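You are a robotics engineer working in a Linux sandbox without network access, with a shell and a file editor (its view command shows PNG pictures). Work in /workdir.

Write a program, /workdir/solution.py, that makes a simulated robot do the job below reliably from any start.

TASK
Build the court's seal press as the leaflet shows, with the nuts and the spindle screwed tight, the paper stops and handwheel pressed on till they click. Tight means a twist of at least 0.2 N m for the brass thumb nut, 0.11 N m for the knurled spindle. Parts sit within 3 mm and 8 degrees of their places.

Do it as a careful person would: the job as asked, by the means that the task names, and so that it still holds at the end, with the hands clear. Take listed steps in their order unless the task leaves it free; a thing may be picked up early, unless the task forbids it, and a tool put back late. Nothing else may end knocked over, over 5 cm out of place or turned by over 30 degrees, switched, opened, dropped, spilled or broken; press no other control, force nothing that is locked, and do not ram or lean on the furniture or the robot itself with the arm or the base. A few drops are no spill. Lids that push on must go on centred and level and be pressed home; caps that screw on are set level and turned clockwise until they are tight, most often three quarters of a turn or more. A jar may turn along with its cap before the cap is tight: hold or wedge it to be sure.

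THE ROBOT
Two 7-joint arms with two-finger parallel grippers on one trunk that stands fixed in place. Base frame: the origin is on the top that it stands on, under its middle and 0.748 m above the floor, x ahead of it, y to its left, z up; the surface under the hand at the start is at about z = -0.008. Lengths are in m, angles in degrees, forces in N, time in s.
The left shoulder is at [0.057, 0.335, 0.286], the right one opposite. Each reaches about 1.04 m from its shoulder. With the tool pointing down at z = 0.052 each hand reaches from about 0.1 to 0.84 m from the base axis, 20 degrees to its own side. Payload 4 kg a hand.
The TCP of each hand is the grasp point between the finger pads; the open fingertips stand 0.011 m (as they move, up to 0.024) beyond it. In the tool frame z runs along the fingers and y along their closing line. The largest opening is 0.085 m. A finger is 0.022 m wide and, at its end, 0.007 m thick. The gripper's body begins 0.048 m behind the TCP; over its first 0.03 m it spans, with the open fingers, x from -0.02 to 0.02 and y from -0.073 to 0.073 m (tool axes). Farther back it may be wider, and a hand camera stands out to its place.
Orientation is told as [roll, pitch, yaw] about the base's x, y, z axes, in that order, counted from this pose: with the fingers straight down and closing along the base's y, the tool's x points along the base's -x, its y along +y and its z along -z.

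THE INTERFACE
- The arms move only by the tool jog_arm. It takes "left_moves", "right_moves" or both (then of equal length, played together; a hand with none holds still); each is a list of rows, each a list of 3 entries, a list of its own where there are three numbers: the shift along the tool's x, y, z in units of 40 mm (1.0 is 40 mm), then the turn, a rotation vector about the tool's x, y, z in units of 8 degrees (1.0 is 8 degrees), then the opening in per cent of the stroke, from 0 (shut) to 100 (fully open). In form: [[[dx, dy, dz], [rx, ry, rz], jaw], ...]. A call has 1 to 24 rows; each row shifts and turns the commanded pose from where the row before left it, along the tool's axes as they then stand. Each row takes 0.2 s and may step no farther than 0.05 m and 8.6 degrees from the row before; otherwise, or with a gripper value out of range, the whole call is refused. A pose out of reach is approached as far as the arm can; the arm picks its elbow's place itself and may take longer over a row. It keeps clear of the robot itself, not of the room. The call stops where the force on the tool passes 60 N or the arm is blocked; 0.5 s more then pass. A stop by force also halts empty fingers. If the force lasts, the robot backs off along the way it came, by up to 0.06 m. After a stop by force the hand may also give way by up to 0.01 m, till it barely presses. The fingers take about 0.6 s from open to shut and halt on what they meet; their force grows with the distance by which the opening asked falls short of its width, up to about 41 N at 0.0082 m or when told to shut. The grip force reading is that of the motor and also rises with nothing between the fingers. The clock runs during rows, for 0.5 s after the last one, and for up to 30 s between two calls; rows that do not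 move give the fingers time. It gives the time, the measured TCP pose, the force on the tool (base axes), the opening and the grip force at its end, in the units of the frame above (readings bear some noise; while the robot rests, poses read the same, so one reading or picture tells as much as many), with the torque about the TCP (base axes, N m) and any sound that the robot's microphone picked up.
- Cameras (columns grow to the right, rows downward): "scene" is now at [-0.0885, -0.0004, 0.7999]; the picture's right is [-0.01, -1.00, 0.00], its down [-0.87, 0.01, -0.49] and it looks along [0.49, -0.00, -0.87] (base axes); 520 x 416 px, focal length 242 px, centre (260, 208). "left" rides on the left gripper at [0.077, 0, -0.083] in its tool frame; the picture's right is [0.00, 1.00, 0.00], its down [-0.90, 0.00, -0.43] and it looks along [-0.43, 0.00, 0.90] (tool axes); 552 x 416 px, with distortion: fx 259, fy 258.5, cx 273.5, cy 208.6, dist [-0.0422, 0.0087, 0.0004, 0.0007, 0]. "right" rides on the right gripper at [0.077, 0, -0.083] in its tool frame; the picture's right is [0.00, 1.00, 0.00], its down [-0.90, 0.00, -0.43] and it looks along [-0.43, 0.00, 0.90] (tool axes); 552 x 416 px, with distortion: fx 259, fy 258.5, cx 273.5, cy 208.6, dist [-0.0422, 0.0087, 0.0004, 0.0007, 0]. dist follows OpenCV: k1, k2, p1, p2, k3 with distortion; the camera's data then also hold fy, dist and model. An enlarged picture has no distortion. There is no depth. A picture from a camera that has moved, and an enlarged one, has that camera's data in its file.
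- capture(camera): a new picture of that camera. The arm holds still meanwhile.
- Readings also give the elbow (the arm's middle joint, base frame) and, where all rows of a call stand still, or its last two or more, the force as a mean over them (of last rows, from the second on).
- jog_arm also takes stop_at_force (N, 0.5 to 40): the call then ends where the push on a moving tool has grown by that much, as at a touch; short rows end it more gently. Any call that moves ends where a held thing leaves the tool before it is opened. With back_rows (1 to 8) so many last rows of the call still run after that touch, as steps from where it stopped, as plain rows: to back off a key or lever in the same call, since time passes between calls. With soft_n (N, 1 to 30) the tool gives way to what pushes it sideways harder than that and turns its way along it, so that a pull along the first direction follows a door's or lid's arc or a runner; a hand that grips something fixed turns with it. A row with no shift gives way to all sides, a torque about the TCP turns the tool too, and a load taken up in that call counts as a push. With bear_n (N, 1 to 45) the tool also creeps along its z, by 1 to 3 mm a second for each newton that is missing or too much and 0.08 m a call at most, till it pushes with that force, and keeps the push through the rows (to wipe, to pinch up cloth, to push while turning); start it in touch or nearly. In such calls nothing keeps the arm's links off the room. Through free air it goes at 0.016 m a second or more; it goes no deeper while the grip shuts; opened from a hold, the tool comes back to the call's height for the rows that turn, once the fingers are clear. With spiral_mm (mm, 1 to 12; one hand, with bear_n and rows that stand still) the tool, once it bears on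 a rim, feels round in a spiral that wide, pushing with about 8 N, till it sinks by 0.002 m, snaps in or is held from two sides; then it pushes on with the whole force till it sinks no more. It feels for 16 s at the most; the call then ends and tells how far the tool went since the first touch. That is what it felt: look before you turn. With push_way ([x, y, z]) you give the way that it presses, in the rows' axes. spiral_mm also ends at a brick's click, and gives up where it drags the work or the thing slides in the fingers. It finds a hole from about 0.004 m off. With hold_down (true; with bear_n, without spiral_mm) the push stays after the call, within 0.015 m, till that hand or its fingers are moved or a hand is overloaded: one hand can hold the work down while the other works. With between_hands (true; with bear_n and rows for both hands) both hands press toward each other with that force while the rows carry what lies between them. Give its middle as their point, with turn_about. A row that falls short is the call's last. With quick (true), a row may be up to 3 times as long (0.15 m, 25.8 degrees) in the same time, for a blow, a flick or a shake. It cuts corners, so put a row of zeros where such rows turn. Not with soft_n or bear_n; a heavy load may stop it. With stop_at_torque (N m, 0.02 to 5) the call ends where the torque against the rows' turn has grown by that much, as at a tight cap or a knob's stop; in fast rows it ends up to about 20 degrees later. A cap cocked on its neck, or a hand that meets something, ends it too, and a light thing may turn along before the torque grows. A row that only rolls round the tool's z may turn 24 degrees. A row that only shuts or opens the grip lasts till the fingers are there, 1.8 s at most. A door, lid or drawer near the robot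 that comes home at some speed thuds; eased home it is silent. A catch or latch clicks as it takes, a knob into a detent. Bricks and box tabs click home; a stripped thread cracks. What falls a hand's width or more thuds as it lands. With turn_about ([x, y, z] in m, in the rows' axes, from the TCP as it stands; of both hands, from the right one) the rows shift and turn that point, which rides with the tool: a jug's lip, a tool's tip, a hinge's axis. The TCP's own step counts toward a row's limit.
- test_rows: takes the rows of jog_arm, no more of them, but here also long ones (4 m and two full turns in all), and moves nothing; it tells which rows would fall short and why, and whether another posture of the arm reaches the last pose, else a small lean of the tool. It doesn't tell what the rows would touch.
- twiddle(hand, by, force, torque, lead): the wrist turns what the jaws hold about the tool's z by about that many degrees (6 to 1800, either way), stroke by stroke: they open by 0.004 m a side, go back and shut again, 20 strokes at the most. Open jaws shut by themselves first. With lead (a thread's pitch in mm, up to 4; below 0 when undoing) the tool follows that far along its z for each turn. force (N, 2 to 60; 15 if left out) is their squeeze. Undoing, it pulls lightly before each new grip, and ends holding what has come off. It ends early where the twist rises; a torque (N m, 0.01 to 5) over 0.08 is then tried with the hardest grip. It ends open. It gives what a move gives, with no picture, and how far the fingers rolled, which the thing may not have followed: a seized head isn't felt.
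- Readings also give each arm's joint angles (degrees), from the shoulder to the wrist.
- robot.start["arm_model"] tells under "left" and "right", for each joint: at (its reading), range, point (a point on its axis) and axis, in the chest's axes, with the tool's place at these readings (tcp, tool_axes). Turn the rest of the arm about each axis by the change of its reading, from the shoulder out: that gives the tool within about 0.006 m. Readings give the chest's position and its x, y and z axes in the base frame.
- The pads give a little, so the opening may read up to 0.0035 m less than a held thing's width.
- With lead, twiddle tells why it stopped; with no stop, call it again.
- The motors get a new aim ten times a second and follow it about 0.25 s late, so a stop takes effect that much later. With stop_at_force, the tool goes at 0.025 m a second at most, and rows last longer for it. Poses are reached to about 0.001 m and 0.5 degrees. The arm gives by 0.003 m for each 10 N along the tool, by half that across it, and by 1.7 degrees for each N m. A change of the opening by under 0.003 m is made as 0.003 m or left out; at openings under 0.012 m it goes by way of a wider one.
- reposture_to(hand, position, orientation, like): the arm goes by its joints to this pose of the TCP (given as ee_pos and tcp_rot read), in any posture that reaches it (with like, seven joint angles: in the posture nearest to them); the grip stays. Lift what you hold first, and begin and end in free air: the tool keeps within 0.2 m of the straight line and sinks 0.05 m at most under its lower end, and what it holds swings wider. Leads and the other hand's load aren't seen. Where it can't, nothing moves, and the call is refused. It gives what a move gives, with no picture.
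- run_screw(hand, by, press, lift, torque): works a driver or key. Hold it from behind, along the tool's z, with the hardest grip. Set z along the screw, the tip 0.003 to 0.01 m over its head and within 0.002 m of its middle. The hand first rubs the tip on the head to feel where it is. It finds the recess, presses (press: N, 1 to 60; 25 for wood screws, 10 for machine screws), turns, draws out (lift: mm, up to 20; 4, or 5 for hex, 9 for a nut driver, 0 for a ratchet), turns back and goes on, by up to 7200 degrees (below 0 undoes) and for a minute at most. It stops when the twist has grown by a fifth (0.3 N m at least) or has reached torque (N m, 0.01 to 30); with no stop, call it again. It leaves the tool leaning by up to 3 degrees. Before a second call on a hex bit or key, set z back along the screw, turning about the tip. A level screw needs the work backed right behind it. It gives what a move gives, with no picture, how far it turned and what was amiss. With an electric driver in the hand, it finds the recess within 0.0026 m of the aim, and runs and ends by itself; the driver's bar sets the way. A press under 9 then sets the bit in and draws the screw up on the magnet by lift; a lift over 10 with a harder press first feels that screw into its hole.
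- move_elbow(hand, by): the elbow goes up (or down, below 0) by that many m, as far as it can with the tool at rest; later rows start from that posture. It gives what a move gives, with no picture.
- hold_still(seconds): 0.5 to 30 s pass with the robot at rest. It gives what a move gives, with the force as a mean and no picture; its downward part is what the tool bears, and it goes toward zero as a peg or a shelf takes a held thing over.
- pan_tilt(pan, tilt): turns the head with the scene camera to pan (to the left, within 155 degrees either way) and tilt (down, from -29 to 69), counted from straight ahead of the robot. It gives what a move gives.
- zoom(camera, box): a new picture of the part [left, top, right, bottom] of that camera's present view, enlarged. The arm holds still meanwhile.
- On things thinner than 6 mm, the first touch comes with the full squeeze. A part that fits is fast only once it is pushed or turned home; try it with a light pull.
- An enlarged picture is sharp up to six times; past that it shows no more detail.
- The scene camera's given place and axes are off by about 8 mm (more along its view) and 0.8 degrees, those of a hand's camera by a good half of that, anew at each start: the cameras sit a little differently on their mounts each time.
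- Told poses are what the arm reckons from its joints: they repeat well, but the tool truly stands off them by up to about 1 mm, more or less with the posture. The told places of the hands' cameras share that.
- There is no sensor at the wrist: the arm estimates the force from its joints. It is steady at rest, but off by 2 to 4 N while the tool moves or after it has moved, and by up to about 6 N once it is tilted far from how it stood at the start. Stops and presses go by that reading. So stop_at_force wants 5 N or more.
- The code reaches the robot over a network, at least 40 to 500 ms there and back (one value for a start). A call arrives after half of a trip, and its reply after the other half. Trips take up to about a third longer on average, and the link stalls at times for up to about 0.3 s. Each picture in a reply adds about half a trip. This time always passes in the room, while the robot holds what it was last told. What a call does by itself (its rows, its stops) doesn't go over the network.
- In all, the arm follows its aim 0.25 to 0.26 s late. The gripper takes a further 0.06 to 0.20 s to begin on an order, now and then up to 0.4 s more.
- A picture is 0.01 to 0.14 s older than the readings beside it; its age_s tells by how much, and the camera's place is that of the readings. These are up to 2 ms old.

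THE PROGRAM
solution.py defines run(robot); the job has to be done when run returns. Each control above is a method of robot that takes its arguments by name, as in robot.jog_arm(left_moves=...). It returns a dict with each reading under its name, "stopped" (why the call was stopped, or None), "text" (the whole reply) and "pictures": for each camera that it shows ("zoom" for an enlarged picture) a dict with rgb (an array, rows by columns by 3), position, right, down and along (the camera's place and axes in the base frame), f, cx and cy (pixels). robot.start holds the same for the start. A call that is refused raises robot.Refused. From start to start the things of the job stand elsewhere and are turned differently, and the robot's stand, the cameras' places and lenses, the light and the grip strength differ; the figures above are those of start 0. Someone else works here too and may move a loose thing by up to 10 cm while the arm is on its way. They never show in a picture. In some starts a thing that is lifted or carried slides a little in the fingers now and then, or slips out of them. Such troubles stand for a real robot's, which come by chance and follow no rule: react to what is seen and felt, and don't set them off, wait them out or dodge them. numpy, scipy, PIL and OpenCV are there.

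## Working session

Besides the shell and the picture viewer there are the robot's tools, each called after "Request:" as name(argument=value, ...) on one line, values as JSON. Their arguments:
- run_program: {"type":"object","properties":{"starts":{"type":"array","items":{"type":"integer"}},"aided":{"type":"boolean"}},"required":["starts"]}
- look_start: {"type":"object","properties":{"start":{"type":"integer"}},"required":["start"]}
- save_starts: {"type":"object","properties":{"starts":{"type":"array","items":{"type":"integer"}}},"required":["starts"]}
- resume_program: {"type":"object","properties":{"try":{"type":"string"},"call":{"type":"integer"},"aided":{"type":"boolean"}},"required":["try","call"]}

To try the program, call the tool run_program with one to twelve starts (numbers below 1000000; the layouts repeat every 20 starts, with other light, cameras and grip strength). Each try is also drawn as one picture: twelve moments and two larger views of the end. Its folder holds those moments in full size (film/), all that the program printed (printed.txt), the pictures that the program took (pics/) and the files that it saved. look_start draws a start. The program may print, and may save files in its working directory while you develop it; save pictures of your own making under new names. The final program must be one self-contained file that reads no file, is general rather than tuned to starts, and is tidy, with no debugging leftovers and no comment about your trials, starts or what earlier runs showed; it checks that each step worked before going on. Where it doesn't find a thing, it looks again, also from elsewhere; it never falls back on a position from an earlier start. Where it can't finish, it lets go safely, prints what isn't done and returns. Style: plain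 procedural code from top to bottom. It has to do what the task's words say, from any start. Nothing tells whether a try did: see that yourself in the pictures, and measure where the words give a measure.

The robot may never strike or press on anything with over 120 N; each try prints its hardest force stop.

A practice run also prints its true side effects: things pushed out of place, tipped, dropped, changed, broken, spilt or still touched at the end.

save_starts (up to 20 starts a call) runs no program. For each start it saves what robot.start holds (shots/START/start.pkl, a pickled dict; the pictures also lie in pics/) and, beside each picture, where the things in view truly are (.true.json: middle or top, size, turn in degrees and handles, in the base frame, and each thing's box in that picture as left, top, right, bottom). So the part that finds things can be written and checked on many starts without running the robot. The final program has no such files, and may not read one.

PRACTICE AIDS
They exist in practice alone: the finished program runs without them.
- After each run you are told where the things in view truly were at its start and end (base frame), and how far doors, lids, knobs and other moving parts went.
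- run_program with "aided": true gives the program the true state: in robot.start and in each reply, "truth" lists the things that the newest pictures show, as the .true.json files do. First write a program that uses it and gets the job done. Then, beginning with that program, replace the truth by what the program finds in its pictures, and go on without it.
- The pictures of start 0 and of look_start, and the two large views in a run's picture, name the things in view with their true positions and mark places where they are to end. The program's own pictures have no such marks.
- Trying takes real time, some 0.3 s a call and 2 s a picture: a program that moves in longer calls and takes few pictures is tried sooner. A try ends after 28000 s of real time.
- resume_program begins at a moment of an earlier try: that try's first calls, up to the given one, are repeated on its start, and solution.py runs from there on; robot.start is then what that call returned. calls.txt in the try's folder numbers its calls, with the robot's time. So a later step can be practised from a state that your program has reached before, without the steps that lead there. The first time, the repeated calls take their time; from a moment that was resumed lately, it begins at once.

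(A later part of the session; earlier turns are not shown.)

```bash
cd /workdir && cat src/c_edges.py src/d_search.py
```

```text
# ---------------------------------------------------------------- edges of a shape in a picture

def circle(middle, radius, spacing):
    """Points, outward directions and tangents round a level circle."""
    angles = np.linspace(0, 2 * np.pi, max(12, int(2 * np.pi * radius / spacing)), endpoint=False)
    outward = np.c_[np.cos(angles), np.sin(angles), 0 * angles]
    return middle + radius * outward, outward, np.c_[-outward[:, 1], outward[:, 0], 0 * angles]


def line(start, end, spacing):
    """Points and tangents along a straight edge."""
    count = max(1, int(length(end - start) / spacing))
    shares = (np.arange(count)[:, None] + 0.5) / count
    return start + shares * (end - start), np.tile(unit(end - start), (count, 1))


def solid_edges(solid, eye, spacing):
    """Yields points, tangents and weights of the edges that face the eye; outlines weigh most."""
    middle, half = solid["middle"], solid["half"]

    def weights(points, normal, other_normal):
        facing = [np.sum((eye - points) * n, axis=1) > 0 for n in (normal, other_normal)]
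        return (facing[0] ^ facing[1]) + 0.5 * (facing[0] & facing[1])

    if solid["round"]:
        ends = []
        for way, bevel in zip((-Z, Z), solid["bevels"]):
            ends.append(middle + way * (half[2] - bevel))
            points, outward, tangents = circle(ends[-1], half[0], spacing)
            yield points, tangents, weights(points, outward, outward + way if bevel else way)
            if bevel:
                points, outward, tangents = circle(middle + way * half[2], half[0] - bevel, spacing)
                yield points, tangents, weights(points, outward + way, way)
        towards = (eye - middle) * (1, 1, 0)
        if length(towards) > half[0] and length(ends[1] - ends[0]) > spacing / 2:
            near = half[0] / length(towards)
            for across in (np.cross(Z, unit(towards)), np.cross(unit(towards), Z)):
                flank = half[0] * (near * unit(towards) + np.sqrt(1 - near ** 2) * across)
                points, tangents = line(ends[0] + flank, ends[1] + flank, spacing)
                yield points, tangents, np.ones(len(points))
    else:
        for along, first, second in ((X, Y, Z), (Y, Z, X), (Z, X, Y)):
            for a, b in ((first, second), (first, -second), (-first, second), (-first, -second)):
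                points, tangents = line(middle + (a + b - along) * half, middle + (a + b + along) * half, 2 * spacing)
                yield points, tangents, weights(points, a, b)
    for way in (-Z, Z):
        if (eye - middle) @ way > half[2]:
            for x, y, radius in solid["bores"]:
                points, _, tangents = circle(middle + (x, y, 0) + way * half[2], radius, spacing)
                yield points, tangents, np.full(len(points), 0.6 if solid["round"] else 1.0)


def hidden(points, eye, shape, margin=-0.05):
    """Which points the shape hides from the eye, all in the shape's own frame."""
    rays = eye - points
    rays[np.abs(rays) < 1e-9] = 1e-9
    result = np.zeros(len(points), bool)
    for solid in shape:
        local, half = points - solid["middle"], solid["half"] + margin
        low, high = -half, half
        if solid["round"]:
            low, high = low + Z * solid["bevels"][0], high - Z * solid["bevels"][1]
        first, second = (low - local) / rays, (high - local) / rays
        enter, leave = np.minimum(first, second), np.maximum(first, second)
        if solid["round"]:
            squared = np.sum(rays[:, :2] ** 2, axis=1)
            nearest = -np.sum(rays[:, :2] * local[:, :2], axis=1) / squared
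            chord = nearest ** 2 - (np.sum(local[:, :2] ** 2, axis=1) - half[0] ** 2) / squared
            chord = np.sign(chord) * np.sqrt(np.abs(chord))
            enter[:, :2], leave[:, :2] = (nearest - chord)[:, None], (nearest + chord)[:, None]
        result |= np.maximum(enter.max(axis=1), 0) < np.minimum(leave.min(axis=1), 1)
    return result


def project(view, points):
    local = carry(inverse(view["pose"]), points)
    return view["centre"] + view["f"] * local[..., :2] / np.maximum(local[..., 2:], 1)


def outline(shape, pose, view, spacing, blockers=()):
    """The visible edge points of a shape: places, pixels, normals in the picture and weights."""
    eye = carry(inverse(pose), view["pose"][:3, 3])
    edges = [edge for solid in shape for edge in solid_edges(solid, eye, spacing)]
    points, tangents, weights = (np.concatenate(column) for column in zip(*edges))
    keep = weights > 0
    keep[keep] = ~hidden(points[keep], eye, shape)
    points, tangents, weights = carry(pose, points[keep]), tangents[keep] @ pose[:3, :3].T, weights[keep]
    keep = np.ones(len(points), bool)
    for other, other_pose in blockers:
        back = inverse(other_pose)
        keep &= ~hidden(carry(back, points), carry(back, view["pose"][:3, 3]), other)
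    pixels = project(view, points[keep])
    along = unit(project(view, points[keep] + 0.1 * tangents[keep]) - pixels)
    return points[keep], pixels, along[:, ::-1] * (1, -1), weights[keep]


def make_view(picture, camera_pose, blockers=()):
    """A picture made ready for measuring: its camera, and gradients that favour colour over shade."""
    level = np.log(cv2.GaussianBlur(picture["rgb"].astype(np.float32), (0, 0), 0.8) + 30)
    red, green, blue = cv2.split(level)
    channels = cv2.merge([(red + green + blue) / 3, 2 * (red - green), red + green - 2 * blue])
    return {"pose": camera_pose, "f": picture["f"], "centre": np.array([picture["cx"], picture["cy"]]) - 0.5,
            "rgb": picture["rgb"], "blockers": list(blockers), "size": np.array(picture["rgb"].shape[1::-1]),
            "dx": cv2.Sobel(channels, -1, 1, 0, scale=1 / 8), "dy": cv2.Sobel(channels, -1, 0, 1, scale=1 / 8)}


def inside(view, pixels):
    return np.all((pixels > 2) & (pixels < view["size"] - 3), axis=-1)


def edge_profiles(view, pixels, normals, reach):
    """How much the picture looks like a sharp edge across each normal, in steps of half a pixel."""
    offsets = np.arange(-2 * reach - 6, 2 * reach + 7) / 2
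    spots = (pixels[:, None] + normals[:, None] * offsets[:, None]).astype(np.float32)
    dx, dy = (cv2.remap(view[key], spots, None, cv2.INTER_LINEAR) for key in ("dx", "dy"))
    nx, ny = normals.T[:, :, None, None].astype(np.float32)
    strength = np.maximum(length(dx * nx + dy * ny) - length(dy * nx - dx * ny), 0)
    crest = np.maximum(strength[:, 6:-6] - 0.5 * np.minimum(strength[:, :-12], strength[:, 12:]) - 0.004, 0)
    peak = cv2.dilate(crest, np.ones((1, 9))) + 1e-6
    return offsets[6:-6], (crest / peak) ** 4 * peak / (peak + 0.025)


def fit(shape, pose, views, slack, reach=2.0, prior=None):
    """Draws a shape onto the edges within reach. Slack tells how far each of its six freedoms may stray.

    Gives the pose, the share of the edges that the pictures bear out, and the pose's covariance.
    """
    prior = pose if prior is None else prior
    stiffness = np.diag(1 / np.maximum(np.array(slack, float), 1e-3) ** 2)
    spacing = max(0.8, max(solid["half"].max() for solid in shape) / 60)
    finest = min(length(view["pose"][:3, 3] - pose[:3, 3]) / view["f"] for view in views)
    for blur in (*np.geomspace(max(reach, finest), finest, 5), finest):
        sides = []
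        for view in views:
            points, pixels, normals, weights = outline(shape, pose, view, spacing, view["blockers"])
            keep = inside(view, pixels)
            if keep.sum() < 8:
                continue
            points, pixels, normals, weights = points[keep], pixels[keep], normals[keep], weights[keep]
            local = carry(inverse(view["pose"]), points)
            grain = local[:, 2:] / view["f"]
            ways = np.c_[normals, -np.sum(normals * local[:, :2], axis=1) / local[:, 2]] @ view["pose"][:3, :3].T
            slopes = np.c_[ways, np.radians(np.cross(points - pose[:3, 3], ways))]
            offsets, profiles = edge_profiles(view, pixels, normals, int(3 * blur / grain.mean()) + 3)
            sides.append((slopes, weights, offsets * grain, profiles, np.maximum(blur, grain)))
        if not sides:
            return pose, 0.0, np.linalg.inv(stiffness)
        strayed, change = difference(pose, prior), np.zeros(6)
        for _ in range(4):
            normal, pull, borne, total = stiffness.copy(), -stiffness @ strayed, 0, 0
            for slopes, weights, offsets, profiles, width in sides:
                votes = profiles * np.exp(-0.5 * ((offsets - (slopes @ change)[:, None]) / width) ** 2)
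                found = np.sum(votes ** 2 * offsets, axis=1) / (np.sum(votes ** 2, axis=1) + 1e-12)
                trust = weights * votes.max(axis=1)
                normal += slopes.T * (trust / (3 * width[:, 0]) ** 2) @ slopes
                pull += slopes.T @ (trust * found / (3 * width[:, 0]) ** 2)
                borne, total = borne + trust.sum(), total + weights.sum()
            change = np.linalg.solve(normal, pull)
        pose = nudged(pose, change)
    return pose, borne / total, np.linalg.inv(normal)


# ---------------------------------------------------------------- searching a picture for a shape

def ramp(values, none, full):
    return np.clip((values - none) / (full - none), 0, 1)


def tones(rgb, reference, haze):
    """Lightness, redness and yellowness against a reference colour; haze mutes what happens in the dark."""
    level = np.log((rgb.astype(np.float32) + haze) / (reference.astype(np.float32) + haze))
    return level.mean(axis=-1), level[..., 0] - level[..., 1], level[..., 1] - level[..., 2]


def standing_out(view):
    """How much each pixel differs from its surroundings, 0 to 1. A close view has no surroundings to go by."""
    scale = (view["pose"][2, 3] - state["press"][2, 3]) / view["f"] / 3
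    if scale * view["size"][1] < 40:
        return 1
    small = cv2.resize(view["rgb"], None, fx=scale, fy=scale, interpolation=cv2.INTER_AREA)
    small = cv2.medianBlur(cv2.copyMakeBorder(small, *[13] * 4, cv2.BORDER_REFLECT), 27)
    differences = []
    for x, y in ((13, 13), (7, 7), (7, 19), (19, 7), (19, 19)):
        light, red, yellow = tones(view["rgb"], cv2.resize(small[y:y - 26, x:x - 26], view["size"]), 80)
        differences.append(np.sqrt(light ** 2 + 12 * red ** 2 + 6 * yellow ** 2))
    return ramp(np.min(differences, axis=0), 0.08, 0.2)


def paint_map(view, paint):
    """How well each pixel suits a paint, 0 to 1, judged against the mat's colour in that camera."""
    if "paints" not in view:
        light, red, yellow = tones(view["rgb"], view["mat"], 6)
        neutral = ramp(red, 0.4, 0.25) * ramp(red, -0.15, -0.05) * ramp(yellow, 0.2, 0.03)
        paints = {"red": ramp(red, 0.7, 1.1),
                  "green": ramp(red, -0.1, -0.35),
                  "brass": ramp(yellow - 0.5 * red, 0.15, 0.55) * ramp(red, 0.05, 0.2),
                  "black": ramp(light, -0.3, -0.7) * ramp(red, 0.65, 0.4) * ramp(red, -0.3, -0.1) * ramp(yellow, 0.55, 0.25),
                  "steel": neutral * np.maximum(ramp(red - yellow, 0.04, 0.12), ramp(light, -0.2, -0.6)),
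                  "white": neutral * ramp(red - yellow, 0.04, 0.12) * ramp(light, -0.5, 0.1)}
        odd = standing_out(view)
        view["paints"] = {name: (match * odd).astype(np.float32) for name, match in paints.items()}
    return view["paints"][paint]


def paint_pattern(shape, pose, view):
    """Weights that average over a shape's painted pixels, less its fringe, and the corner where they begin."""
    hulls = [cv2.convexHull(project(view, carry(pose, skin([solid], 5 if solid["round"] else 200))).round().astype(np.int32))
             for solid in shape]
    fringe = int(3 * view["f"] / length(pose[:3, 3] - view["pose"][:3, 3])) + 1
    every = np.concatenate(hulls)[:, 0]
    corner = np.maximum(every.min(axis=0) - fringe - 2, -view["size"])
    size = np.clip(every.max(axis=0) + fringe + 3 - corner, 1, 3 * view["size"])
    painted, whole = np.zeros((2, size[1], size[0]), np.float32)
    for solid, hull in zip(shape, hulls):
        cv2.fillConvexPoly(painted, (hull - corner).astype(np.int32), int(solid["paint"] == shape[0]["paint"]))
        cv2.fillConvexPoly(whole, (hull - corner).astype(np.int32), 1)
    ring = cv2.dilate(whole, np.ones((2 * fringe + 1,) * 2)) - whole
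    return painted / (painted.sum() + 1) - 0.7 * ring / (ring.sum() + 1), corner


def paint_share(shape, pose, view):
    """How well the shape's paint fills its outline in the picture, and stops there."""
    pattern, corner = paint_pattern(shape, pose, view)
    window = cv2.warpAffine(paint_map(view, shape[0]["paint"]), np.c_[np.eye(2), -corner], pattern.shape[::-1])
    return max(0.0, float(np.sum(window * pattern)))


def plan_view(view, middle, half, grain, paint):
    """A square of the picture, redrawn as if its camera looked straight down, with the edges' directions."""
    eye = view["pose"][:3, 3]
    f, size = (eye[2] - middle[2]) / grain, int(2 * half / grain)
    pose = frame(eye, spin(X * 180))
    centre = size / 2 - (middle - eye)[:2] * (1, -1) / grain
    lens, flat_lens = (np.array([[g, 0, c[0]], [0, g, c[1]], [0, 0, 1]]) for g, c in ((view["f"], view["centre"]), (f, centre)))
    warp = lens @ view["pose"][:3, :3].T @ pose[:3, :3] @ np.linalg.inv(flat_lens)

    def redrawn(picture, border=cv2.BORDER_CONSTANT):
        return cv2.warpPerspective(picture, warp, (size, size), flags=cv2.INTER_LINEAR | cv2.WARP_INVERSE_MAP, borderMode=border)

    smooth = cv2.GaussianBlur(view["rgb"], (0, 0), max(0.1, 0.35 * grain * view["f"] / length(middle - eye)))
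    flat = make_view({"rgb": redrawn(smooth, cv2.BORDER_REPLICATE), "f": f, "cx": centre[0] + 0.5, "cy": centre[1] + 0.5}, pose)
    doubled = np.dstack([np.sum(flat["dx"] ** 2 - flat["dy"] ** 2, axis=2), np.sum(2 * flat["dx"] * flat["dy"], axis=2)])
    strength = np.sqrt(length(doubled)) * redrawn(np.ones(smooth.shape[:2], np.float32))
    crest = np.maximum(strength - 0.7 * cv2.GaussianBlur(strength, (0, 0), 2.5) - 0.003, 0)
    flat["directions"] = cv2.GaussianBlur(unit(doubled) * (crest / (crest + 0.02))[..., None], (0, 0), 0.8)
    if paint:
        flat["paint"] = redrawn(paint_map(view, paint))
    return flat


def rough_matches(shape, attitudes, view, middle, half, grain, paint=None):
    """The best place in a square for each attitude, as (score, pose), best first."""
    extent = max(length(np.abs(solid["middle"]) + solid["half"]) for solid in shape)
    flat = plan_view(view, middle, half + 1.5 * extent + 8 * grain, grain, paint)
    steps, matches = int(half / grain), []
    for attitude in attitudes:
        pose = shift(*middle[:2]) @ attitude
        _, pixels, normals, weights = outline(shape, pose, flat, 1.5 * grain)
        painted, corner = paint_pattern(shape, pose, flat)
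        low, high = corner - steps, corner + painted.shape[::-1] + steps
        if low.min() < 0 or np.any(high > flat["size"]):
            continue
        window = np.s_[low[1]:high[1], low[0]:high[0]]
        pattern = np.zeros((*painted.shape, 2), np.float32)
        spots = (pixels - corner).round().astype(int)
        doubled = np.c_[normals[:, 0] ** 2 - normals[:, 1] ** 2, 2 * normals[:, 0] * normals[:, 1]]
        np.add.at(pattern, (spots[:, 1], spots[:, 0]), doubled * (weights / weights.sum())[:, None])
        scores = np.maximum(cv2.matchTemplate(flat["directions"][window], pattern, cv2.TM_CCORR), 0)
        if paint:
            scores *= 0.15 + np.maximum(cv2.matchTemplate(flat["paint"][window], painted, cv2.TM_CCORR), 0)
        _, score, _, spot = cv2.minMaxLoc(scores)
        scale = (view["pose"][2, 3] - pose[2, 3]) / flat["f"]
        matches.append((score, shift((spot[0] - steps) * scale, (steps - spot[1]) * scale) @ pose))
    return sorted(matches, key=lambda match: -match[0])
```

```bash
cd /workdir && cat src/e_motion.py src/f_cameras.py
```

```text
# ---------------------------------------------------------------- moving

UPPER_ARM, FOREARM, WRIST_TO_TCP = 421, 314, 309.5
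PARKED_JOINTS = [-8, 12, 0, 95, 0, 73, 38]
TOOL_ZERO = np.diag([-1.0, 1.0, -1.0])


def order(control, **arguments):
    """Calls a control of the robot and keeps its readings."""
    reply = getattr(state["robot"], control)(**arguments)
    state["reading"].update(reply)
    return reply


def measured(hand):
    axes = Rotation.from_euler("xyz", state["reading"][hand + "_tcp_rot"], degrees=True).as_matrix()
    return frame(1000 * np.array(state["reading"][hand + "_ee_pos"]), axes @ TOOL_ZERO)


def opening(hand):
    return 1000 * state["reading"][hand + "_opening"]


def force(hand):
    return np.array(state["reading"][hand + "_contact_force"])


def shoulder(hand):
    return np.array([60, 335 * SIDE[hand], 286])


def posture(hand, pose):
    """For an arm with its elbow up: the shoulder's distance to the wrist, the wrist's bend and its roll."""
    span = pose[:3, 3] - WRIST_TO_TCP * pose[:3, 2] - shoulder(hand)
    reach, along = length(span), unit(span)
    near = np.clip((UPPER_ARM ** 2 + reach ** 2 - FOREARM ** 2) / (2 * reach), -UPPER_ARM, UPPER_ARM)
    elbow = near * along + np.sqrt(UPPER_ARM ** 2 - near ** 2) * unit(Z - along[2] * along)
    forearm = pose[:3, :3].T @ unit(span - elbow)
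    return reach, angle_between(forearm, Z), heading(forearm)


def reachable(hand, pose):
    reach, bend, roll = posture(hand, pose)
    return 256 < reach < 712 and 9 < bend < 108 and abs(roll) < 162


def way_between(hand, start, end):
    """Poses along a straight way, turning the way round that the wrist's roll allows."""
    swing = np.cross(start[:3, 2], end[:3, 2])
    swing = unit(swing) * angle_between(start[:3, 2], end[:3, 2])
    twist = turn_vector((spin(swing) @ start[:3, :3]).T @ end[:3, :3])[2]
    if abs(twist) > 15 or length(end[:3, 3] - start[:3, 3]) > 100:
        roll = posture(hand, start)[2] - posture(hand, end)[2]
        twist = roll + wrapped(twist - roll)
    count = int(np.hypot(length(swing), twist) / 60) + 1
    return [frame(start[:3, 3] + share * (end[:3, 3] - start[:3, 3]),
                  spin(share * swing) @ start[:3, :3] @ spin(Z * share * twist))
            for share in np.arange(1, count + 1) / count]


def rows_through(hand, poses, step):
    """Rows of at most step mm from the present aim through the poses."""
    rows, here = [], state[hand]["aim"]
    for pose in poses:
        change = difference(pose, here)
        count = max(1, int(np.ceil(max(length(change[:3]) / step, length(change[3:]) / 8.4))))
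        for _ in range(count):
            local = here[:3, :3].T @ change.reshape(2, 3).T / count
            rows.append([(local[:, 0] / 40).tolist(), (local[:, 1] / 8).tolist(), state[hand]["jaw"]])
            here = nudged(here, change / count)
    return rows


def resting_rows(hand, count):
    return [[[0, 0, 0], [0, 0, 0], state[hand]["jaw"]]] * count


def forget_aim(hand):
    state[hand].update(aim=measured(hand), samples=1)


def trim_aim(hand):
    """The arm scatters round its aim, so the reckoned aim is drawn only gently towards each reading."""
    arm = state[hand]
    error = difference(measured(hand), arm["aim"])
    arm["samples"] = min(arm["samples"] + 1, 4)
    arm["aim"] = nudged(arm["aim"], error / arm["samples"])


def go(hand, *poses, step=45, free=True, **options):
    """Moves through the poses and gives the last reply. In free air, a move that falls short fails."""
    way = [state[hand]["aim"]]
    for pose in poses:
        way += way_between(hand, way[-1], pose)
    rows = rows_through(hand, way[1:], step) + resting_rows(hand, 2 * free)
    for first in range(0, len(rows), 24):
        reply = order("jog_arm", **{hand + "_moves": rows[first:first + 24]}, **options)
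        if reply["stopped"]:
            break
    state[hand]["aim"] = way[-1]
    error = difference(measured(hand), way[-1])
    if reply["stopped"] or (free and (length(error[:3]) > 3 or length(error[3:]) > 2)):
        print("short", hand, error.round(1), reply["stopped"])  #DBG
        forget_aim(hand)
        if free and (reply["stopped"] or length(error[:3]) > 8 or length(error[3:]) > 4):
            raise Failed(f"the {hand} hand fell short: {reply['stopped'] or 'out of reach'}")
    elif free:
        trim_aim(hand)
    return reply


def set_jaws(hand, width):
    state[hand]["jaw"] = float(np.clip(100 * width / STROKE, 0, 100))
    order("jog_arm", **{hand + "_moves": resting_rows(hand, 1)})


def parking(hand):
    return frame((410, 385 * SIDE[hand], 320), downward(-30 * SIDE[hand]))


def unwind(hand):
    """Brings the arm by its joints into its usual posture, elbow up, at its parking place."""
    pose = parking(hand)
    order("reposture_to", hand=hand, position=(pose[:3, 3] / 1000).tolist(), like=PARKED_JOINTS,
          orientation=Rotation.from_matrix(pose[:3, :3] @ TOOL_ZERO).as_euler("xyz", degrees=True).tolist())
    order("jog_arm", **{hand + "_moves": [[[0, 0, -0.1], [0, 0, 0], state[hand]["jaw"]]] + resting_rows(hand, 2)})
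    forget_aim(hand)
    print("unwind", hand, difference(measured(hand), pose).round(1), state["reading"][hand + "_joint angles"])  #DBG


# ---------------------------------------------------------------- cameras

def told_pose(picture):
    axes = Rotation.from_matrix(np.array([picture["right"], picture["down"], picture["along"]]).T).as_matrix()
    return frame(1000 * np.array(picture["position"]), axes)


def enlarged(camera, camera_pose, point, radius):
    """An enlarged picture that shows at least radius round a point, where the camera's field allows."""
    whole = state["robot"].start["pictures"][camera]
    size = np.array(whole["rgb"].shape[1::-1])
    local = carry(inverse(camera_pose), point)
    half = size / 2 * np.clip(2 * whole["f"] * radius / local[2] / size[1], 1 / 6, 0.99)
    middle = np.clip((whole["cx"], whole["cy"]) + whole["f"] * local[:2] / local[2], half, size - half)
    return order("zoom", camera=camera, box=np.r_[middle - half, middle + half].tolist())["pictures"]["zoom"]


def hand_view(hand, point, radius):
    """A hand camera's view of a point; it also holds the tool's pose at that moment."""
    arm = state[hand]
    picture = enlarged(hand, measured(hand) @ arm["mount"], point, radius)
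    tool = told_pose(picture) @ inverse(arm["told mount"])
    fingers = [block(23, 15, -40, tip_reach(opening(hand)) - 6, (0, s * (opening(hand) / 2 + 7.2))) for s in (-1, 1)]
    shape, pose = pads(opening(hand))
    view = make_view(picture, tool @ arm["mount"], [(fingers, tool), (shape, tool @ pose)])
    view["tool"] = tool
    if "mat" in arm:
        view["mat"] = arm["mat"]
    return view


def scene_view(point, radius):
    head = state["scene"]
    view = make_view(enlarged("scene", head["pose"], point, radius), head["pose"])
    if "mat" in head:
        view["mat"] = head["mat"]
    return view


def mat_colour(views, press):
    """The colour of the well lit mat round the press."""
    spots = [(x, y, 0) for x in range(-110, 111, 5) for y in range(-90, 91, 5) if abs(x) > 92 or abs(y) > 62]
    colours = []
    for view in views:
        pixels = project(view, carry(press, spots)).astype(int)
        pixels = pixels[inside(view, pixels)]
        colours.append(view["rgb"][pixels[:, 1], pixels[:, 0]])
    colours = np.concatenate(colours).astype(float)
    return np.median(colours[colours[:, 1] >= np.percentile(colours[:, 1], 30)], axis=0)


def best_fit(shape, attitudes, view, middle, half, grain, slack):
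    """The best fitting pose of a large, plain shape, with its support and covariance."""
    matches = rough_matches(shape, attitudes, view, middle, half, grain)
    return max((fit(shape, pose, [view], slack, 2 * grain) for _, pose in matches[:4]), key=lambda result: result[1])


def find_board():
    """Finds the board with the head's camera; its error is taken out once the hands have seen the press."""
    state["scene"] = {"pose": told_pose(order("capture", camera="scene")["pictures"]["scene"])}
    middle = np.array([320.0, 0, 0])
    view = scene_view(middle, 420)
    attitudes = [turn(Z, yaw) for yaw in range(-115, -64)]
    pose, support, _ = best_fit(BOARD + MAT + PLATE, attitudes, view, middle, 180, 3, [30, 30, 15, 1, 1, 3])
    if support < 0.3:
        raise Failed("the board is not in sight")
    state["scene"].update(mat=mat_colour([view], pose), press=pose)
    state["press"] = frame(pose[:3, 3], spin(Z * heading(pose[:3, 0])))


def solve_mount(hand, press_views, finger_views):
    """Sets the camera's mount and the press so that all views agree."""
    arm, press, sights = state[hand], state["press"], []
    for view in press_views:
        view["pose"] = view["tool"] @ arm["mount"]
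        seen, _, spread = fit(PLATE + RODS, view["pose"] @ view["press"], [view], [5] * 3 + [2] * 3, 1)
        sights.append((view, seen, spread + np.diag([0.25] * 3 + [0.06] * 3) ** 2, None))
    for view in finger_views:
        view["pose"] = view["tool"] @ arm["mount"]
        shape, place = pads(view["opening"])
        seen, _, spread = max((fit(shape, view["tool"] @ shift(z=z) @ place, [view], [1] * 3 + [0.2] * 3, 0.7)
                               for z in np.arange(-3, 4)), key=lambda result: result[1])
        sights.append((view, seen, spread + np.diag([0.15] * 3 + [0.3] * 3) ** 2, place))

    def misfits(change):
        mount, errors = nudged(arm["mount"], change[:6]), [change[9:11] / 0.05, change[:3] / 10]
        for view, seen, spread, place in sights:
            expected = nudged(press, change[6:]) if place is None else view["tool"] @ place
            error = difference(view["tool"] @ mount @ inverse(view["pose"]) @ seen, expected)
            errors.append(np.linalg.solve(np.linalg.cholesky(spread), error))
        return np.concatenate(errors)

    change = least_squares(misfits, np.zeros(12), loss="soft_l1").x
    arm["mount"], state["press"] = nudged(arm["mount"], change[:6]), nudged(press, change[6:] * (1, 1, 1, 0, 0, 1))
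    print(hand, "mount", difference(arm["mount"], arm["told mount"]).round(2), "press", state["press"][:3, 3].round(2), round(heading(state["press"][:3, 0]), 2), "worst", np.abs(misfits(np.r_[np.zeros(6), change[6:]])).max().round(1))  #DBG


def calibrate(hand):
    """Works out where the hand's camera sits and where the press stands, from views of it and of the fingers."""
    arm, press = state[hand], state["press"]
    towards_robot = heading(-press[:3, 1])
    views, finger_views = [], []
    for azimuth, tilt, height, width in ((30, 0, 190, 50), (0, 0, 145, 22), (0, 25, 155, 85), (90, 0, 150, 85),
                                         (150, 0, 150, 85), (210, 0, 150, 85), (270, 0, 150, 85)):
        axes = downward(towards_robot + azimuth * SIDE[hand], tilt)
        pose = frame(press[:3, 3] - height * axes[:, 2], axes)
        if not reachable(hand, pose):
            continue
        arm["jaw"] = 100 * width / STROKE
        go(hand, pose)
        if width < 85:
            finger_views.append(hand_view(hand, carry(pose, Z * 8), 34) | {"blockers": [], "opening": opening(hand)})
        view = hand_view(hand, carry(press, Z * 35), 85 if views else 120)
        attitudes = [shift(z=press[2, 3] + rise) @ turn(Z, heading(press[:3, 0]) + yaw)
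                     for rise in ((0,) if views else (-24, -12, 0, 12, 24)) for yaw in (-2, 0, 2)]
        seen, support, _ = best_fit(PLATE, attitudes, view, press[:3, 3], 25 if views else 60, 1.2, [20] * 3 + [1, 1, 3])
        print(hand, "press", round(support, 2), difference(seen, press).round(2))  #DBG
        if support > 0.4:
            views.append(view | {"press": inverse(view["pose"]) @ seen})
            press = frame(seen[:3, 3], spin(Z * heading(seen[:3, 0])))
    if len(views) < 3:
        raise Failed(f"the {hand} camera does not make out the press")
    state["press"] = press
    solve_mount(hand, views, [])
    solve_mount(hand, views, finger_views)
    arm["level"], arm["mat"] = state["press"][2, 3], mat_colour(views, state["press"])


def survey():
    """Pictures of the whole board and its surroundings from the head's camera, set right by the board itself."""
    head = state["scene"]
    seen = head.pop("press", state["press"])
    views = [scene_view(carry(seen, (x, y, 0)), 130) for x in (-280, 0, 280) for y in (-85, 115)]
    seen, support, _ = fit(BOARD + MAT + HOLDERS + PLATE + RODS, seen, views, [10, 10, 10, 1, 1, 1], 2)
    correction = state["press"] @ inverse(seen)
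    print("survey", round(support, 2), difference(state["press"], seen).round(2))  #DBG
    head["pose"] = correction @ head["pose"]
    for view in views:
        view["pose"] = head["pose"]
    return views


def get_ready(robot):
    state.clear()
    state.update(robot=robot, reading=dict(robot.start))
    for hand in HANDS:
        mount = inverse(measured(hand)) @ told_pose(robot.start["pictures"][hand])
        state[hand] = {"mount": mount, "told mount": mount, "jaw": 100.0}
        forget_aim(hand)
    for hand in HANDS:
        here = measured(hand)
        go(hand, frame((min(here[0, 3], 380), here[1, 3], max(here[2, 3], 350)), here[:3, :3]), free=False)
        unwind(hand)
    find_board()
    for hand in HANDS:
        calibrate(hand)
        go(hand, shift(z=60) @ state[hand]["aim"], parking(hand))
```

```bash
cd /workdir && cat src/g_finding.py exp/harness.py exp/e8.py exp/det.py dev.py mont.py
```

```text
# ---------------------------------------------------------------- finding the loose parts

BARS = ("guide bar", "bridge")
EITHER_WAY_UP = ("black pillar", "brass pillar", "thumb nut", "counter die")
RESTING_TILTS = {"paper stop": (90, 180), "counter die": (0,), "seal die": (0, 108), "black pillar": (0, 90),
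                 "brass pillar": (0, 90), "thumb nut": (0, 90), "spindle": (90,), "handwheel": (0,)}


def off_board(point):
    """How far a point lies beyond the board's edges, along the board's x and y."""
    return (np.abs(carry(inverse(state["press"]), point) - BOARD[0]["middle"]) - BOARD[0]["half"])[:2]


def attitudes_at(name, middle, half):
    """The ways that a part may rest in a square: on level ground, or leaning on the board's edge."""
    if name in BARS:
        return [spin(Z * yaw) for yaw in range(0, 180, 3)]
    widest = 180 if name in EITHER_WAY_UP else 360
    ways = [leaning(azimuth, tilt) for tilt in RESTING_TILTS[name] for azimuth in range(0, widest if tilt % 180 else 1, 15)]
    for axis in np.flatnonzero(np.abs(off_board(middle) - 8) < half):
        across = heading(state["press"][:3, axis])
        ways += [leaning(across + swing, tilt) for swing in (-25, 0, 25, 155, 180, 205) for tilt in range(22, widest // 2 - 10, 23)]
    return ways


def grounded(name, pose, eye):
    """The pose moved along the line of sight until the part rests on something."""
    ground = [(GROUND + (HOLDERS if name in BARS else []), state["press"])]
    points = carry(pose, skin(SHAPES[name], 4))
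    ray = (pose[:3, 3] - eye) / (pose[2, 3] - eye[2])
    rises = state["press"][2, 3] - points[:, 2].min() + np.arange(-BOARD_THICK, REST_TOP + 1)
    gaps = clearance((points + rises[:, None, None] * ray).reshape(-1, 3), ground).reshape(len(rises), -1).min(axis=1)
    return shift(*ray * rises[np.argmax(np.minimum(gaps, 0) - 0.15 * rises)]) @ pose


def merit(name, pose, views, support):
    """How sure it is that the part lies there, from its edges' support and its paint."""
    return support * (0.2 + 0.8 * np.mean([paint_share(SHAPES[name], pose, view) for view in views]))


def best_view(views, point):
    return min(views, key=lambda view: np.abs(2 * project(view, point) / view["size"] - 1).max())


def furniture():
    return [(PLATE + RODS + HOLDERS, state["press"]), (LEAFLET, state["press"] @ LEAFLET_PLACE), (STANDS, frame())]


def other_parts(part=None):
    return [(SHAPES[other["name"]], other["pose"]) for other in state["parts"] if other is not part and other["pose"] is not None]


def likely_spots(name, views):
    """Spots of a part's paint that no known thing accounts for, the most striking first."""
    level = state["press"][2, 3]
    grid = np.array([(x, y, level + 6) for x in range(0, 700, 5) for y in range(-650, 650, 5)])
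    grid = grid[clearance(grid, [(WALLS, state["press"])]) > 10]
    strength = np.zeros(len(grid))
    for view in views:
        eye, pixels = view["pose"][:3, 3], project(view, grid).astype(int)
        blur = min(SHAPES[name][0]["half"][1], 12) * view["f"] / (eye[2] - level)
        paint = paint_map(view, SHAPES[name][0]["paint"])
        paint = cv2.blur(paint, (int(1.5 * blur) + 1,) * 2) - 0.7 * cv2.blur(paint, (int(6 * blur) + 1,) * 2)
        seen = np.flatnonzero(inside(view, pixels))
        seen = seen[paint[pixels[seen, 1], pixels[seen, 0]] > 0.1]
        for shape, pose in furniture() + other_parts():
            behind = grid[seen] + (grid[seen] - eye) * 16 / (eye[2] - level)
            seen = seen[~hidden(carry(inverse(pose), behind), carry(inverse(pose), eye), shape, 1.5)]
        strength[seen] = np.maximum(strength[seen], paint[pixels[seen, 1], pixels[seen, 0]])
    spots = []
    while strength.max() > 0.1 and len(spots) < 16:
        spots.append(grid[strength.argmax()])
        strength[length(grid - spots[-1]) < (40 if name in BARS else 18)] = 0
    return spots


def may_rest(name, pose):
    """Whether a part can stay in a pose: as it does on level ground, or propped on the board's edge."""
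    tilts = RESTING_TILTS.get(name, (0,))
    return min(abs(lean(pose) - tilt) for tilt in tilts) < 5 or -1 < off_board(pose[:3, 3]).max() < 18


def sightings_at(name, view, spot, half):
    """Likely poses of a part near a spot, one for each tilt, as (merit, name, pose)."""
    shape, eye, found = SHAPES[name], view["pose"][:3, 3], {}
    attitudes = [frame(Z * spot, axes) for axes in attitudes_at(name, spot, half)]
    matches = rough_matches(shape, attitudes, view, spot, half, 1.5 if name in BARS else 0.8, shape[0]["paint"])
    for score, pose in matches[:40]:
        tilt = round(lean(pose))
        if tilt not in found and score > 0.5 * matches[0][0] and may_rest(name, pose := grounded(name, pose, eye)):
            sway = 3 if tilt % 90 else 0.5
            pose, support, _ = fit(shape, pose, [view], [3, 3, 0.5, sway, sway, 8], 1.5)
            found[tilt] = (merit(name, pose, [view], support) * (0.9 if tilt % 90 else 1), name, grounded(name, pose, eye))
    return list(found.values())


def overlap(name, pose, other_name, other_pose):
    depths = [clearance(carry(a, skin(SHAPES[first], 5)), [(SHAPES[second], b)]).min()
              for first, a, second, b in ((name, pose, other_name, other_pose), (other_name, other_pose, name, pose))]
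    return min(depths) < -3 or length(pose[:3, 3] - other_pose[:3, 3]) < 11


def search(views):
    """Looks in the pictures for all parts whose place is unknown: large ones first, and look-alikes together."""
    state["found"] = []  #DBG
    for names in (("counter die", "bridge", "handwheel"), ("guide bar", "black pillar"),
                  ("seal die", "brass pillar", "thumb nut"), ("paper stop", "spindle")):
        lost = [part for part in state["parts"] if part["pose"] is None and part["name"] in names]
        found = [sighting for name in {part["name"] for part in lost} for spot in likely_spots(name, views)
                 for sighting in sightings_at(name, best_view(views, spot), spot, SHAPES[name][0]["half"].max() + 10)]
        state["found"] += found  #DBG
        for score, name, pose in sorted(found, key=lambda sighting: -sighting[0]):
            wanted = [part for part in lost if part["name"] == name and part["pose"] is None]
            known = [part for part in state["parts"] if part["pose"] is not None]
            if wanted and score > 0.15 and not any(overlap(name, pose, part["name"], part["pose"]) for part in known):
                wanted[0].update(pose=pose, merit=score)


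import pickle,time,builtins,json,traceback
np.set_printoptions(precision=2,suppress=True,linewidth=220,legacy='1.25')
_out=open('out.txt','w'); _log=open('log.txt','w'); _n=[0]; TRUTH={}
def print(*a):
    s=' '.join(map(str,a))
    _out.write(f"[{_n[0]} {state.get('reading',{}).get('time',0):.0f}s] "+s+'\n'); _out.flush(); _log.write('   # '+s+'\n'); _log.flush()
def slim(v): return {k:x for k,x in v.items() if k not in('dx','dy')}
def _swivel(hand):
    p=measured(hand); along=unit(p[:3,3]-WRIST_TO_TCP*p[:3,2]-shoulder(hand)); up=unit(Z-along[2]*along)
    e=1000*np.array(state['reading'][hand+'_elbow'])-shoulder(hand)
    return np.degrees(np.arctan2(e@np.cross(up,along)*SIDE[hand],e@up))
_order=order
_KNOWN=('time','left_','right_','chest','head pan','left joints','right joints')
def order(control,**k):
    _n[0]+=1
    r=_order(control,**k)
    tr=r.get('truth') or []
    TRUTH['last']=tr['things'] if isinstance(tr,dict) else tr
    if control in('zoom','capture'):
        _log.write(f"{_n[0]} {control} {k['camera']}\n"); return r
    hs=[h for h in HANDS if h+'_moves' in k or k.get('hand')==h]
    opts={a:(len(b) if a.endswith('moves') else b) for a,b in k.items() if a not in('hand','like','position','orientation')}
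    s=f"{_n[0]} t={r.get('time')} {control} {opts}"
    if control!='test_rows':
      for h in hs:
        rd=state['reading']
        s+=f" | {h[0]} {measured(h)[:3,3].round(1)} {rd[h+'_tcp_rot']} F{rd[h+'_contact_force']} M{rd[h+'_moment']} o={opening(h):.1f} g={rd[h+'_grasp_force']} sw={_swivel(h):.0f} q={np.round(rd[h+'_joint angles']).astype(int).tolist()} e={(1000*np.array(rd[h+'_elbow'])).round().astype(int).tolist()}"
    extra=[l for l in r['text'].split('\n') if l and not l.startswith(_KNOWN)]
    _log.write(s+(' >> '+' / '.join(extra) if extra else '')+'\n'); _log.flush()
    return r
def run(robot):
    get_ready(robot)
    views=survey()
    truth={}
    for x in (-280,0,280):
        scene_view(carry(state['press'],(x,0,0)),220)
        for th in TRUTH['last']: truth[th['name'],tuple(th['centre'])]=th
    pickle.dump(dict(views=[slim(v) for v in views],state={k:v for k,v in state.items() if k not in('robot','reading')},truth=list(truth.values())),open('survey.pkl','wb'))
    h='left'
    order('move_elbow',hand=h,by=0.2)
    go(h,shift(z=5)@state[h]['aim'])
    for fix in (0,1):
      for p,az in (((300,250,120),90),((300,250,120),0),((300,250,120),-120),((200,380,120),-90),((200,380,120),90),((450,420,120),0),((300,0,200),0),((300,-150,200),90),((410,385,320),-30)):
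        go(h,frame(p,downward(az)))
        if fix:
            order('move_elbow',hand=h,by=0.2)
            go(h,shift(z=-40)@state[h]['aim'])
import os,sys; os.environ['OPENBLAS_NUM_THREADS']='1'
from dev import *
import time
cv2.setNumThreads(1)
source(globals()); G=globals()
def one(a):
    s,f=a
    d=load_survey(G,f); views=d['views']
    seen,sup,_=fit(BOARD+MAT+HOLDERS+PLATE+RODS,state['press'],views,[10,10,10,1,1,1],2)
    for v in views: v['pose']=state['press']@inverse(seen)@v['pose']
    truth=true_things(s,d['truth'])
    state['parts']=[dict(name=n,pose=None) for n in ALL]
    t=time.time(); search(views); t=time.time()-t
    line=f'{s:2d} {t:3.0f}s '
    for n in dict.fromkeys(ALL):
        for p in state['parts']:
            if p['name']==n:
                if p['pose'] is None: line+='LOST '; continue
                e,tr=err(n,p['pose'],truth); L=lean(p['pose']); dt=min(abs(L-tr['tilt']),abs(180-L-tr['tilt']) if n in EITHER_WAY_UP else 999)
                line+=f"{p['merit']*100:2.0f}"+(f"(e{length(e):.0f},t{dt:.0f})" if length(e)>2.5 or dt>8 else '')+' '
        false=[sc for sc,nm,P in state['found'] if nm==n and length(err(n,P,truth)[0])>12 and not any(p['pose'] is not None and p['merit']>=sc and overlap(nm,P,p['name'],p['pose']) for p in state['parts'])]
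        line+=f"[{100*max(false+[0]):2.0f}]| "
    pickle.dump(dict(state),open(f'/tmp/state{s}.pkl','wb'))
    return line
if __name__=='__main__':
    from multiprocessing import Pool
    S=[(s,f) for s,f in surveys(G).items() if len(sys.argv)<2 or str(s) in sys.argv[1:]]
    print(list(dict.fromkeys(ALL)))
    with Pool(2) as p:
        for l in p.imap(one,S): print(l,flush=True)
import json,glob,numpy as np,cv2,pickle,os
from PIL import Image
from scipy.spatial.transform import Rotation as Rot
np.set_printoptions(precision=4,suppress=True,linewidth=200)
def load(f):
    p=json.load(open(f[:-4]+'.json'))
    for k in ('position','right','down','along'): p[k]=np.array(p[k])
    p['rgb']=np.array(Image.open(f).convert('RGB')); p['file']=f
    return p
def zooms(d): return [load(f) for f in sorted(glob.glob(d+'/pics/*zoom.png'),key=lambda f:int(os.path.basename(f).split('_')[0]))]
def sheet(ims,out,cols=3,scale=1.0):
    ims=[cv2.resize(i,None,fx=scale,fy=scale,interpolation=cv2.INTER_AREA if scale<1 else cv2.INTER_CUBIC) for i in ims]
    h=max(i.shape[0] for i in ims);w=max(i.shape[1] for i in ims)
    M=np.zeros((h*((len(ims)+cols-1)//cols),w*cols,3),np.uint8)
    for k,i in enumerate(ims): M[k//cols*h:k//cols*h+i.shape[0],k%cols*w:k%cols*w+i.shape[1]]=i
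    Image.fromarray(M).save(out)
def source(g,upto='z'):
    for f in sorted(glob.glob('/workdir/src/*.py')):
        if os.path.basename(f)[0]<=upto: exec(compile(open(f).read(),f,'exec'),g)
def told(p):
    T=np.eye(4); T[:3,:3]=Rot.from_matrix(np.array([p['right'],p['down'],p['along']]).T).as_matrix(); T[:3,3]=np.array(p['position'])*1000; return T
def draw(g,view,items,scale=1,text=None,crop=None):
    im=cv2.resize(view['rgb'],None,fx=scale,fy=scale,interpolation=cv2.INTER_CUBIC)
    for k,(shape,pose) in enumerate(items):
        _,px,_,w=g['outline'](shape,pose,view,max(0.8,2.5*np.linalg.norm(view['pose'][:3,3]-pose[:3,3])/view['f']/scale),view['blockers'])
        for p,ww in zip((px+.5)*scale-.5,w):
            if abs(p).max()<1e4: cv2.circle(im,(int(round(p[0]*16)),int(round(p[1]*16))),10,[(255,0,255),(0,80,255),(0,255,255)][k%3],-1,cv2.LINE_AA,4)
    if text: cv2.putText(im,text,(4,16),0,0.5,(0,0,0),3); cv2.putText(im,text,(4,16),0,0.5,(255,255,0),1)
    return im
def tune(g,make,dims,free,cases,rounds=4,reach=0.6,verbose=True):
    """cases: list of dict(pose, views, slack). Joint linearised solve of dims and poses by finite differences."""
    for r in range(rounds):
        N=np.eye(len(free))*2.0; b=np.zeros(len(free)); sc=[]
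        for c in cases:
            mk=(lambda d:make(d,c)) if make.__code__.co_argcount==2 else make
            sh=mk(dims)
            c['pose'],s,_=g['fit'](sh,c['pose'],c['views'],c['slack'],1.0 if r else c.get('reach',1.5),c.get('prior')); sc.append(s); T=c['pose']
            A=[];y=[];W=[]
            for v in c['views']:
                P,px,n,w=g['outline'](sh,T,v,0.8,v['blockers']); k=g['inside'](v,px); P,px,n,w=P[k],px[k],n[k],w[k]
                loc=g['carry'](g['inverse'](v['pose']),P); gr=loc[:,2:]/v['f']
                ways=np.c_[n,-np.sum(n*loc[:,:2],1)/loc[:,2]]@v['pose'][:3,:3].T
                J=np.c_[ways,np.radians(np.cross(P-T[:3,3],ways))]
                wd=np.maximum(reach*0.6**r,gr)
                off,pr=g['edge_profiles'](v,px,n,int(3*reach/gr.mean())+3); off=off*gr
                vo=pr*np.exp(-.5*(off/wd)**2); f=(vo**2*off).sum(1)/((vo**2).sum(1)+1e-12)
                from scipy.spatial import cKDTree
                D=[]
                for nm in free:
                    dd=[]
                    for e in (0.05,-0.05):
                        d=dict(dims); d[nm]+=e
                        eye=g['carry'](g['inverse'](T),v['pose'][:3,3])
                        Q=g['carry'](T,np.concatenate([q[0] for so in mk(d) for q in g['solid_edges'](so,eye,0.05)]))
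                        dd.append(np.sum((Q[cKDTree(Q).query(P)[1]]-P)*ways,1))
                    D.append((dd[0]-dd[1])/0.1)
                A.append(np.c_[np.array(D).T,J]); y.append(f); W.append(w*vo.max(1)/(3*wd[:,0])**2)
            A=np.vstack(A);y=np.concatenate(y);W=np.concatenate(W); m=len(free)
            H=A.T*W@A; h=A.T@(W*y); H[m:,m:]+=np.diag(1/np.maximum(np.array(c['slack'],float),1e-3)**2)
            K=H[:m,m:]@np.linalg.inv(H[m:,m:]); N+=H[:m,:m]-K@H[m:,:m]; b+=h[:m]-K@h[m:]
        d=np.linalg.solve(N,b)
        for nm,e in zip(free,d): dims[nm]+=e
        if verbose and r>=rounds-2: print(round(np.mean(sc),3),{k:round(float(dims[k]),2) for k in free})
    return dims
def surveys(g,pat='runs/*/survey.pkl'):
    out={}
    for f in sorted(glob.glob('/workdir/'+pat)): out[int(f.split('start')[1].split('/')[0])]=f
    return dict(sorted(out.items()))
def revive(g,v):
    w=g['make_view']({'rgb':v['rgb'],'f':v['f'],'cx':v['centre'][0]+.5,'cy':v['centre'][1]+.5},v['pose']); w.update(v); return w
def load_survey(g,f):
    d=pickle.load(open(f,'rb')); d['views']=[revive(g,v) for v in d['views']]
    g['state'].clear(); g['state'].update(d['state']); return d
def mosaic(g,views,press,sc=1.0,xr=430,y0=-150,y1=190,key='rgb'):
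    xs,ys=np.meshgrid(np.arange(-xr,xr,1/sc),np.arange(y1,y0,-1/sc)); P=g['carry'](press,np.dstack([xs,ys,0*xs]))
    out=np.zeros(xs.shape+(3,),np.uint8); best=np.full(xs.shape,1.0)
    for v in views:
        px=g['project'](v,P).astype(np.float32); d=np.abs(px/v['size']*2-1).max(-1)
        im=cv2.remap(v[key],px,None,cv2.INTER_LINEAR); k=d<best; out[k]=im[k]; best[k]=d[k]
    return out
NAMES={'white paper stop':'paper stop','red counter die':'counter die','brass seal die':'seal die','long black pillar':'black pillar','steel guide bar':'guide bar','short brass pillar':'brass pillar','green bridge':'bridge','brass thumb nut':'thumb nut','knurled spindle':'spindle','black handwheel':'handwheel'}
MID={'paper stop':-5,'seal die':18,'spindle':-7,'handwheel':2,'bridge':.5}
ALL=['paper stop']*2+['counter die','seal die']+['black pillar']*2+['guide bar']+['brass pillar']*2+['bridge']+['thumb nut']*2+['spindle','handwheel']
def true_things(s,extra=()):
    out=[]
    th=list(extra)
    for f in glob.glob(f'/workdir/shots/{s%20}/pics/*.true.json'):
        t=json.load(open(f)); th+=t['things'] if isinstance(t,dict) else t
    for t in th:
        if t['name'] in NAMES and not any(o['name']==t['name'] and np.linalg.norm(np.subtract(o['centre'],t['centre']))<.03 for o in out): out.append(t)
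    return out
def err(name,pose,truth):
    c=pose[:3,3]+MID.get(name,0)*pose[:3,2]
    e=[(c-1000*np.array(t['centre']),t) for t in truth if NAMES.get(t['name'])==name]
    return min(e,key=lambda x:np.linalg.norm(x[0])) if e else (np.full(3,999.),{'tilt':-1})
import sys
from PIL import Image
def mont(files,out,cols=2,scale=1.0):
    ims=[Image.open(f).convert('RGB') for f in files]
    ims=[i.resize((int(i.width*scale),int(i.height*scale)),Image.LANCZOS) for i in ims]
    w=max(i.width for i in ims);h=max(i.height for i in ims)
    rows=(len(ims)+cols-1)//cols
    M=Image.new('RGB',(w*cols,h*rows))
    for k,i in enumerate(ims): M.paste(i,((k%cols)*w,(k//cols)*h))
    M.save(out)
if __name__=='__main__':
    mont(sys.argv[4:],sys.argv[1],int(sys.argv[2]),float(sys.argv[3]))
```

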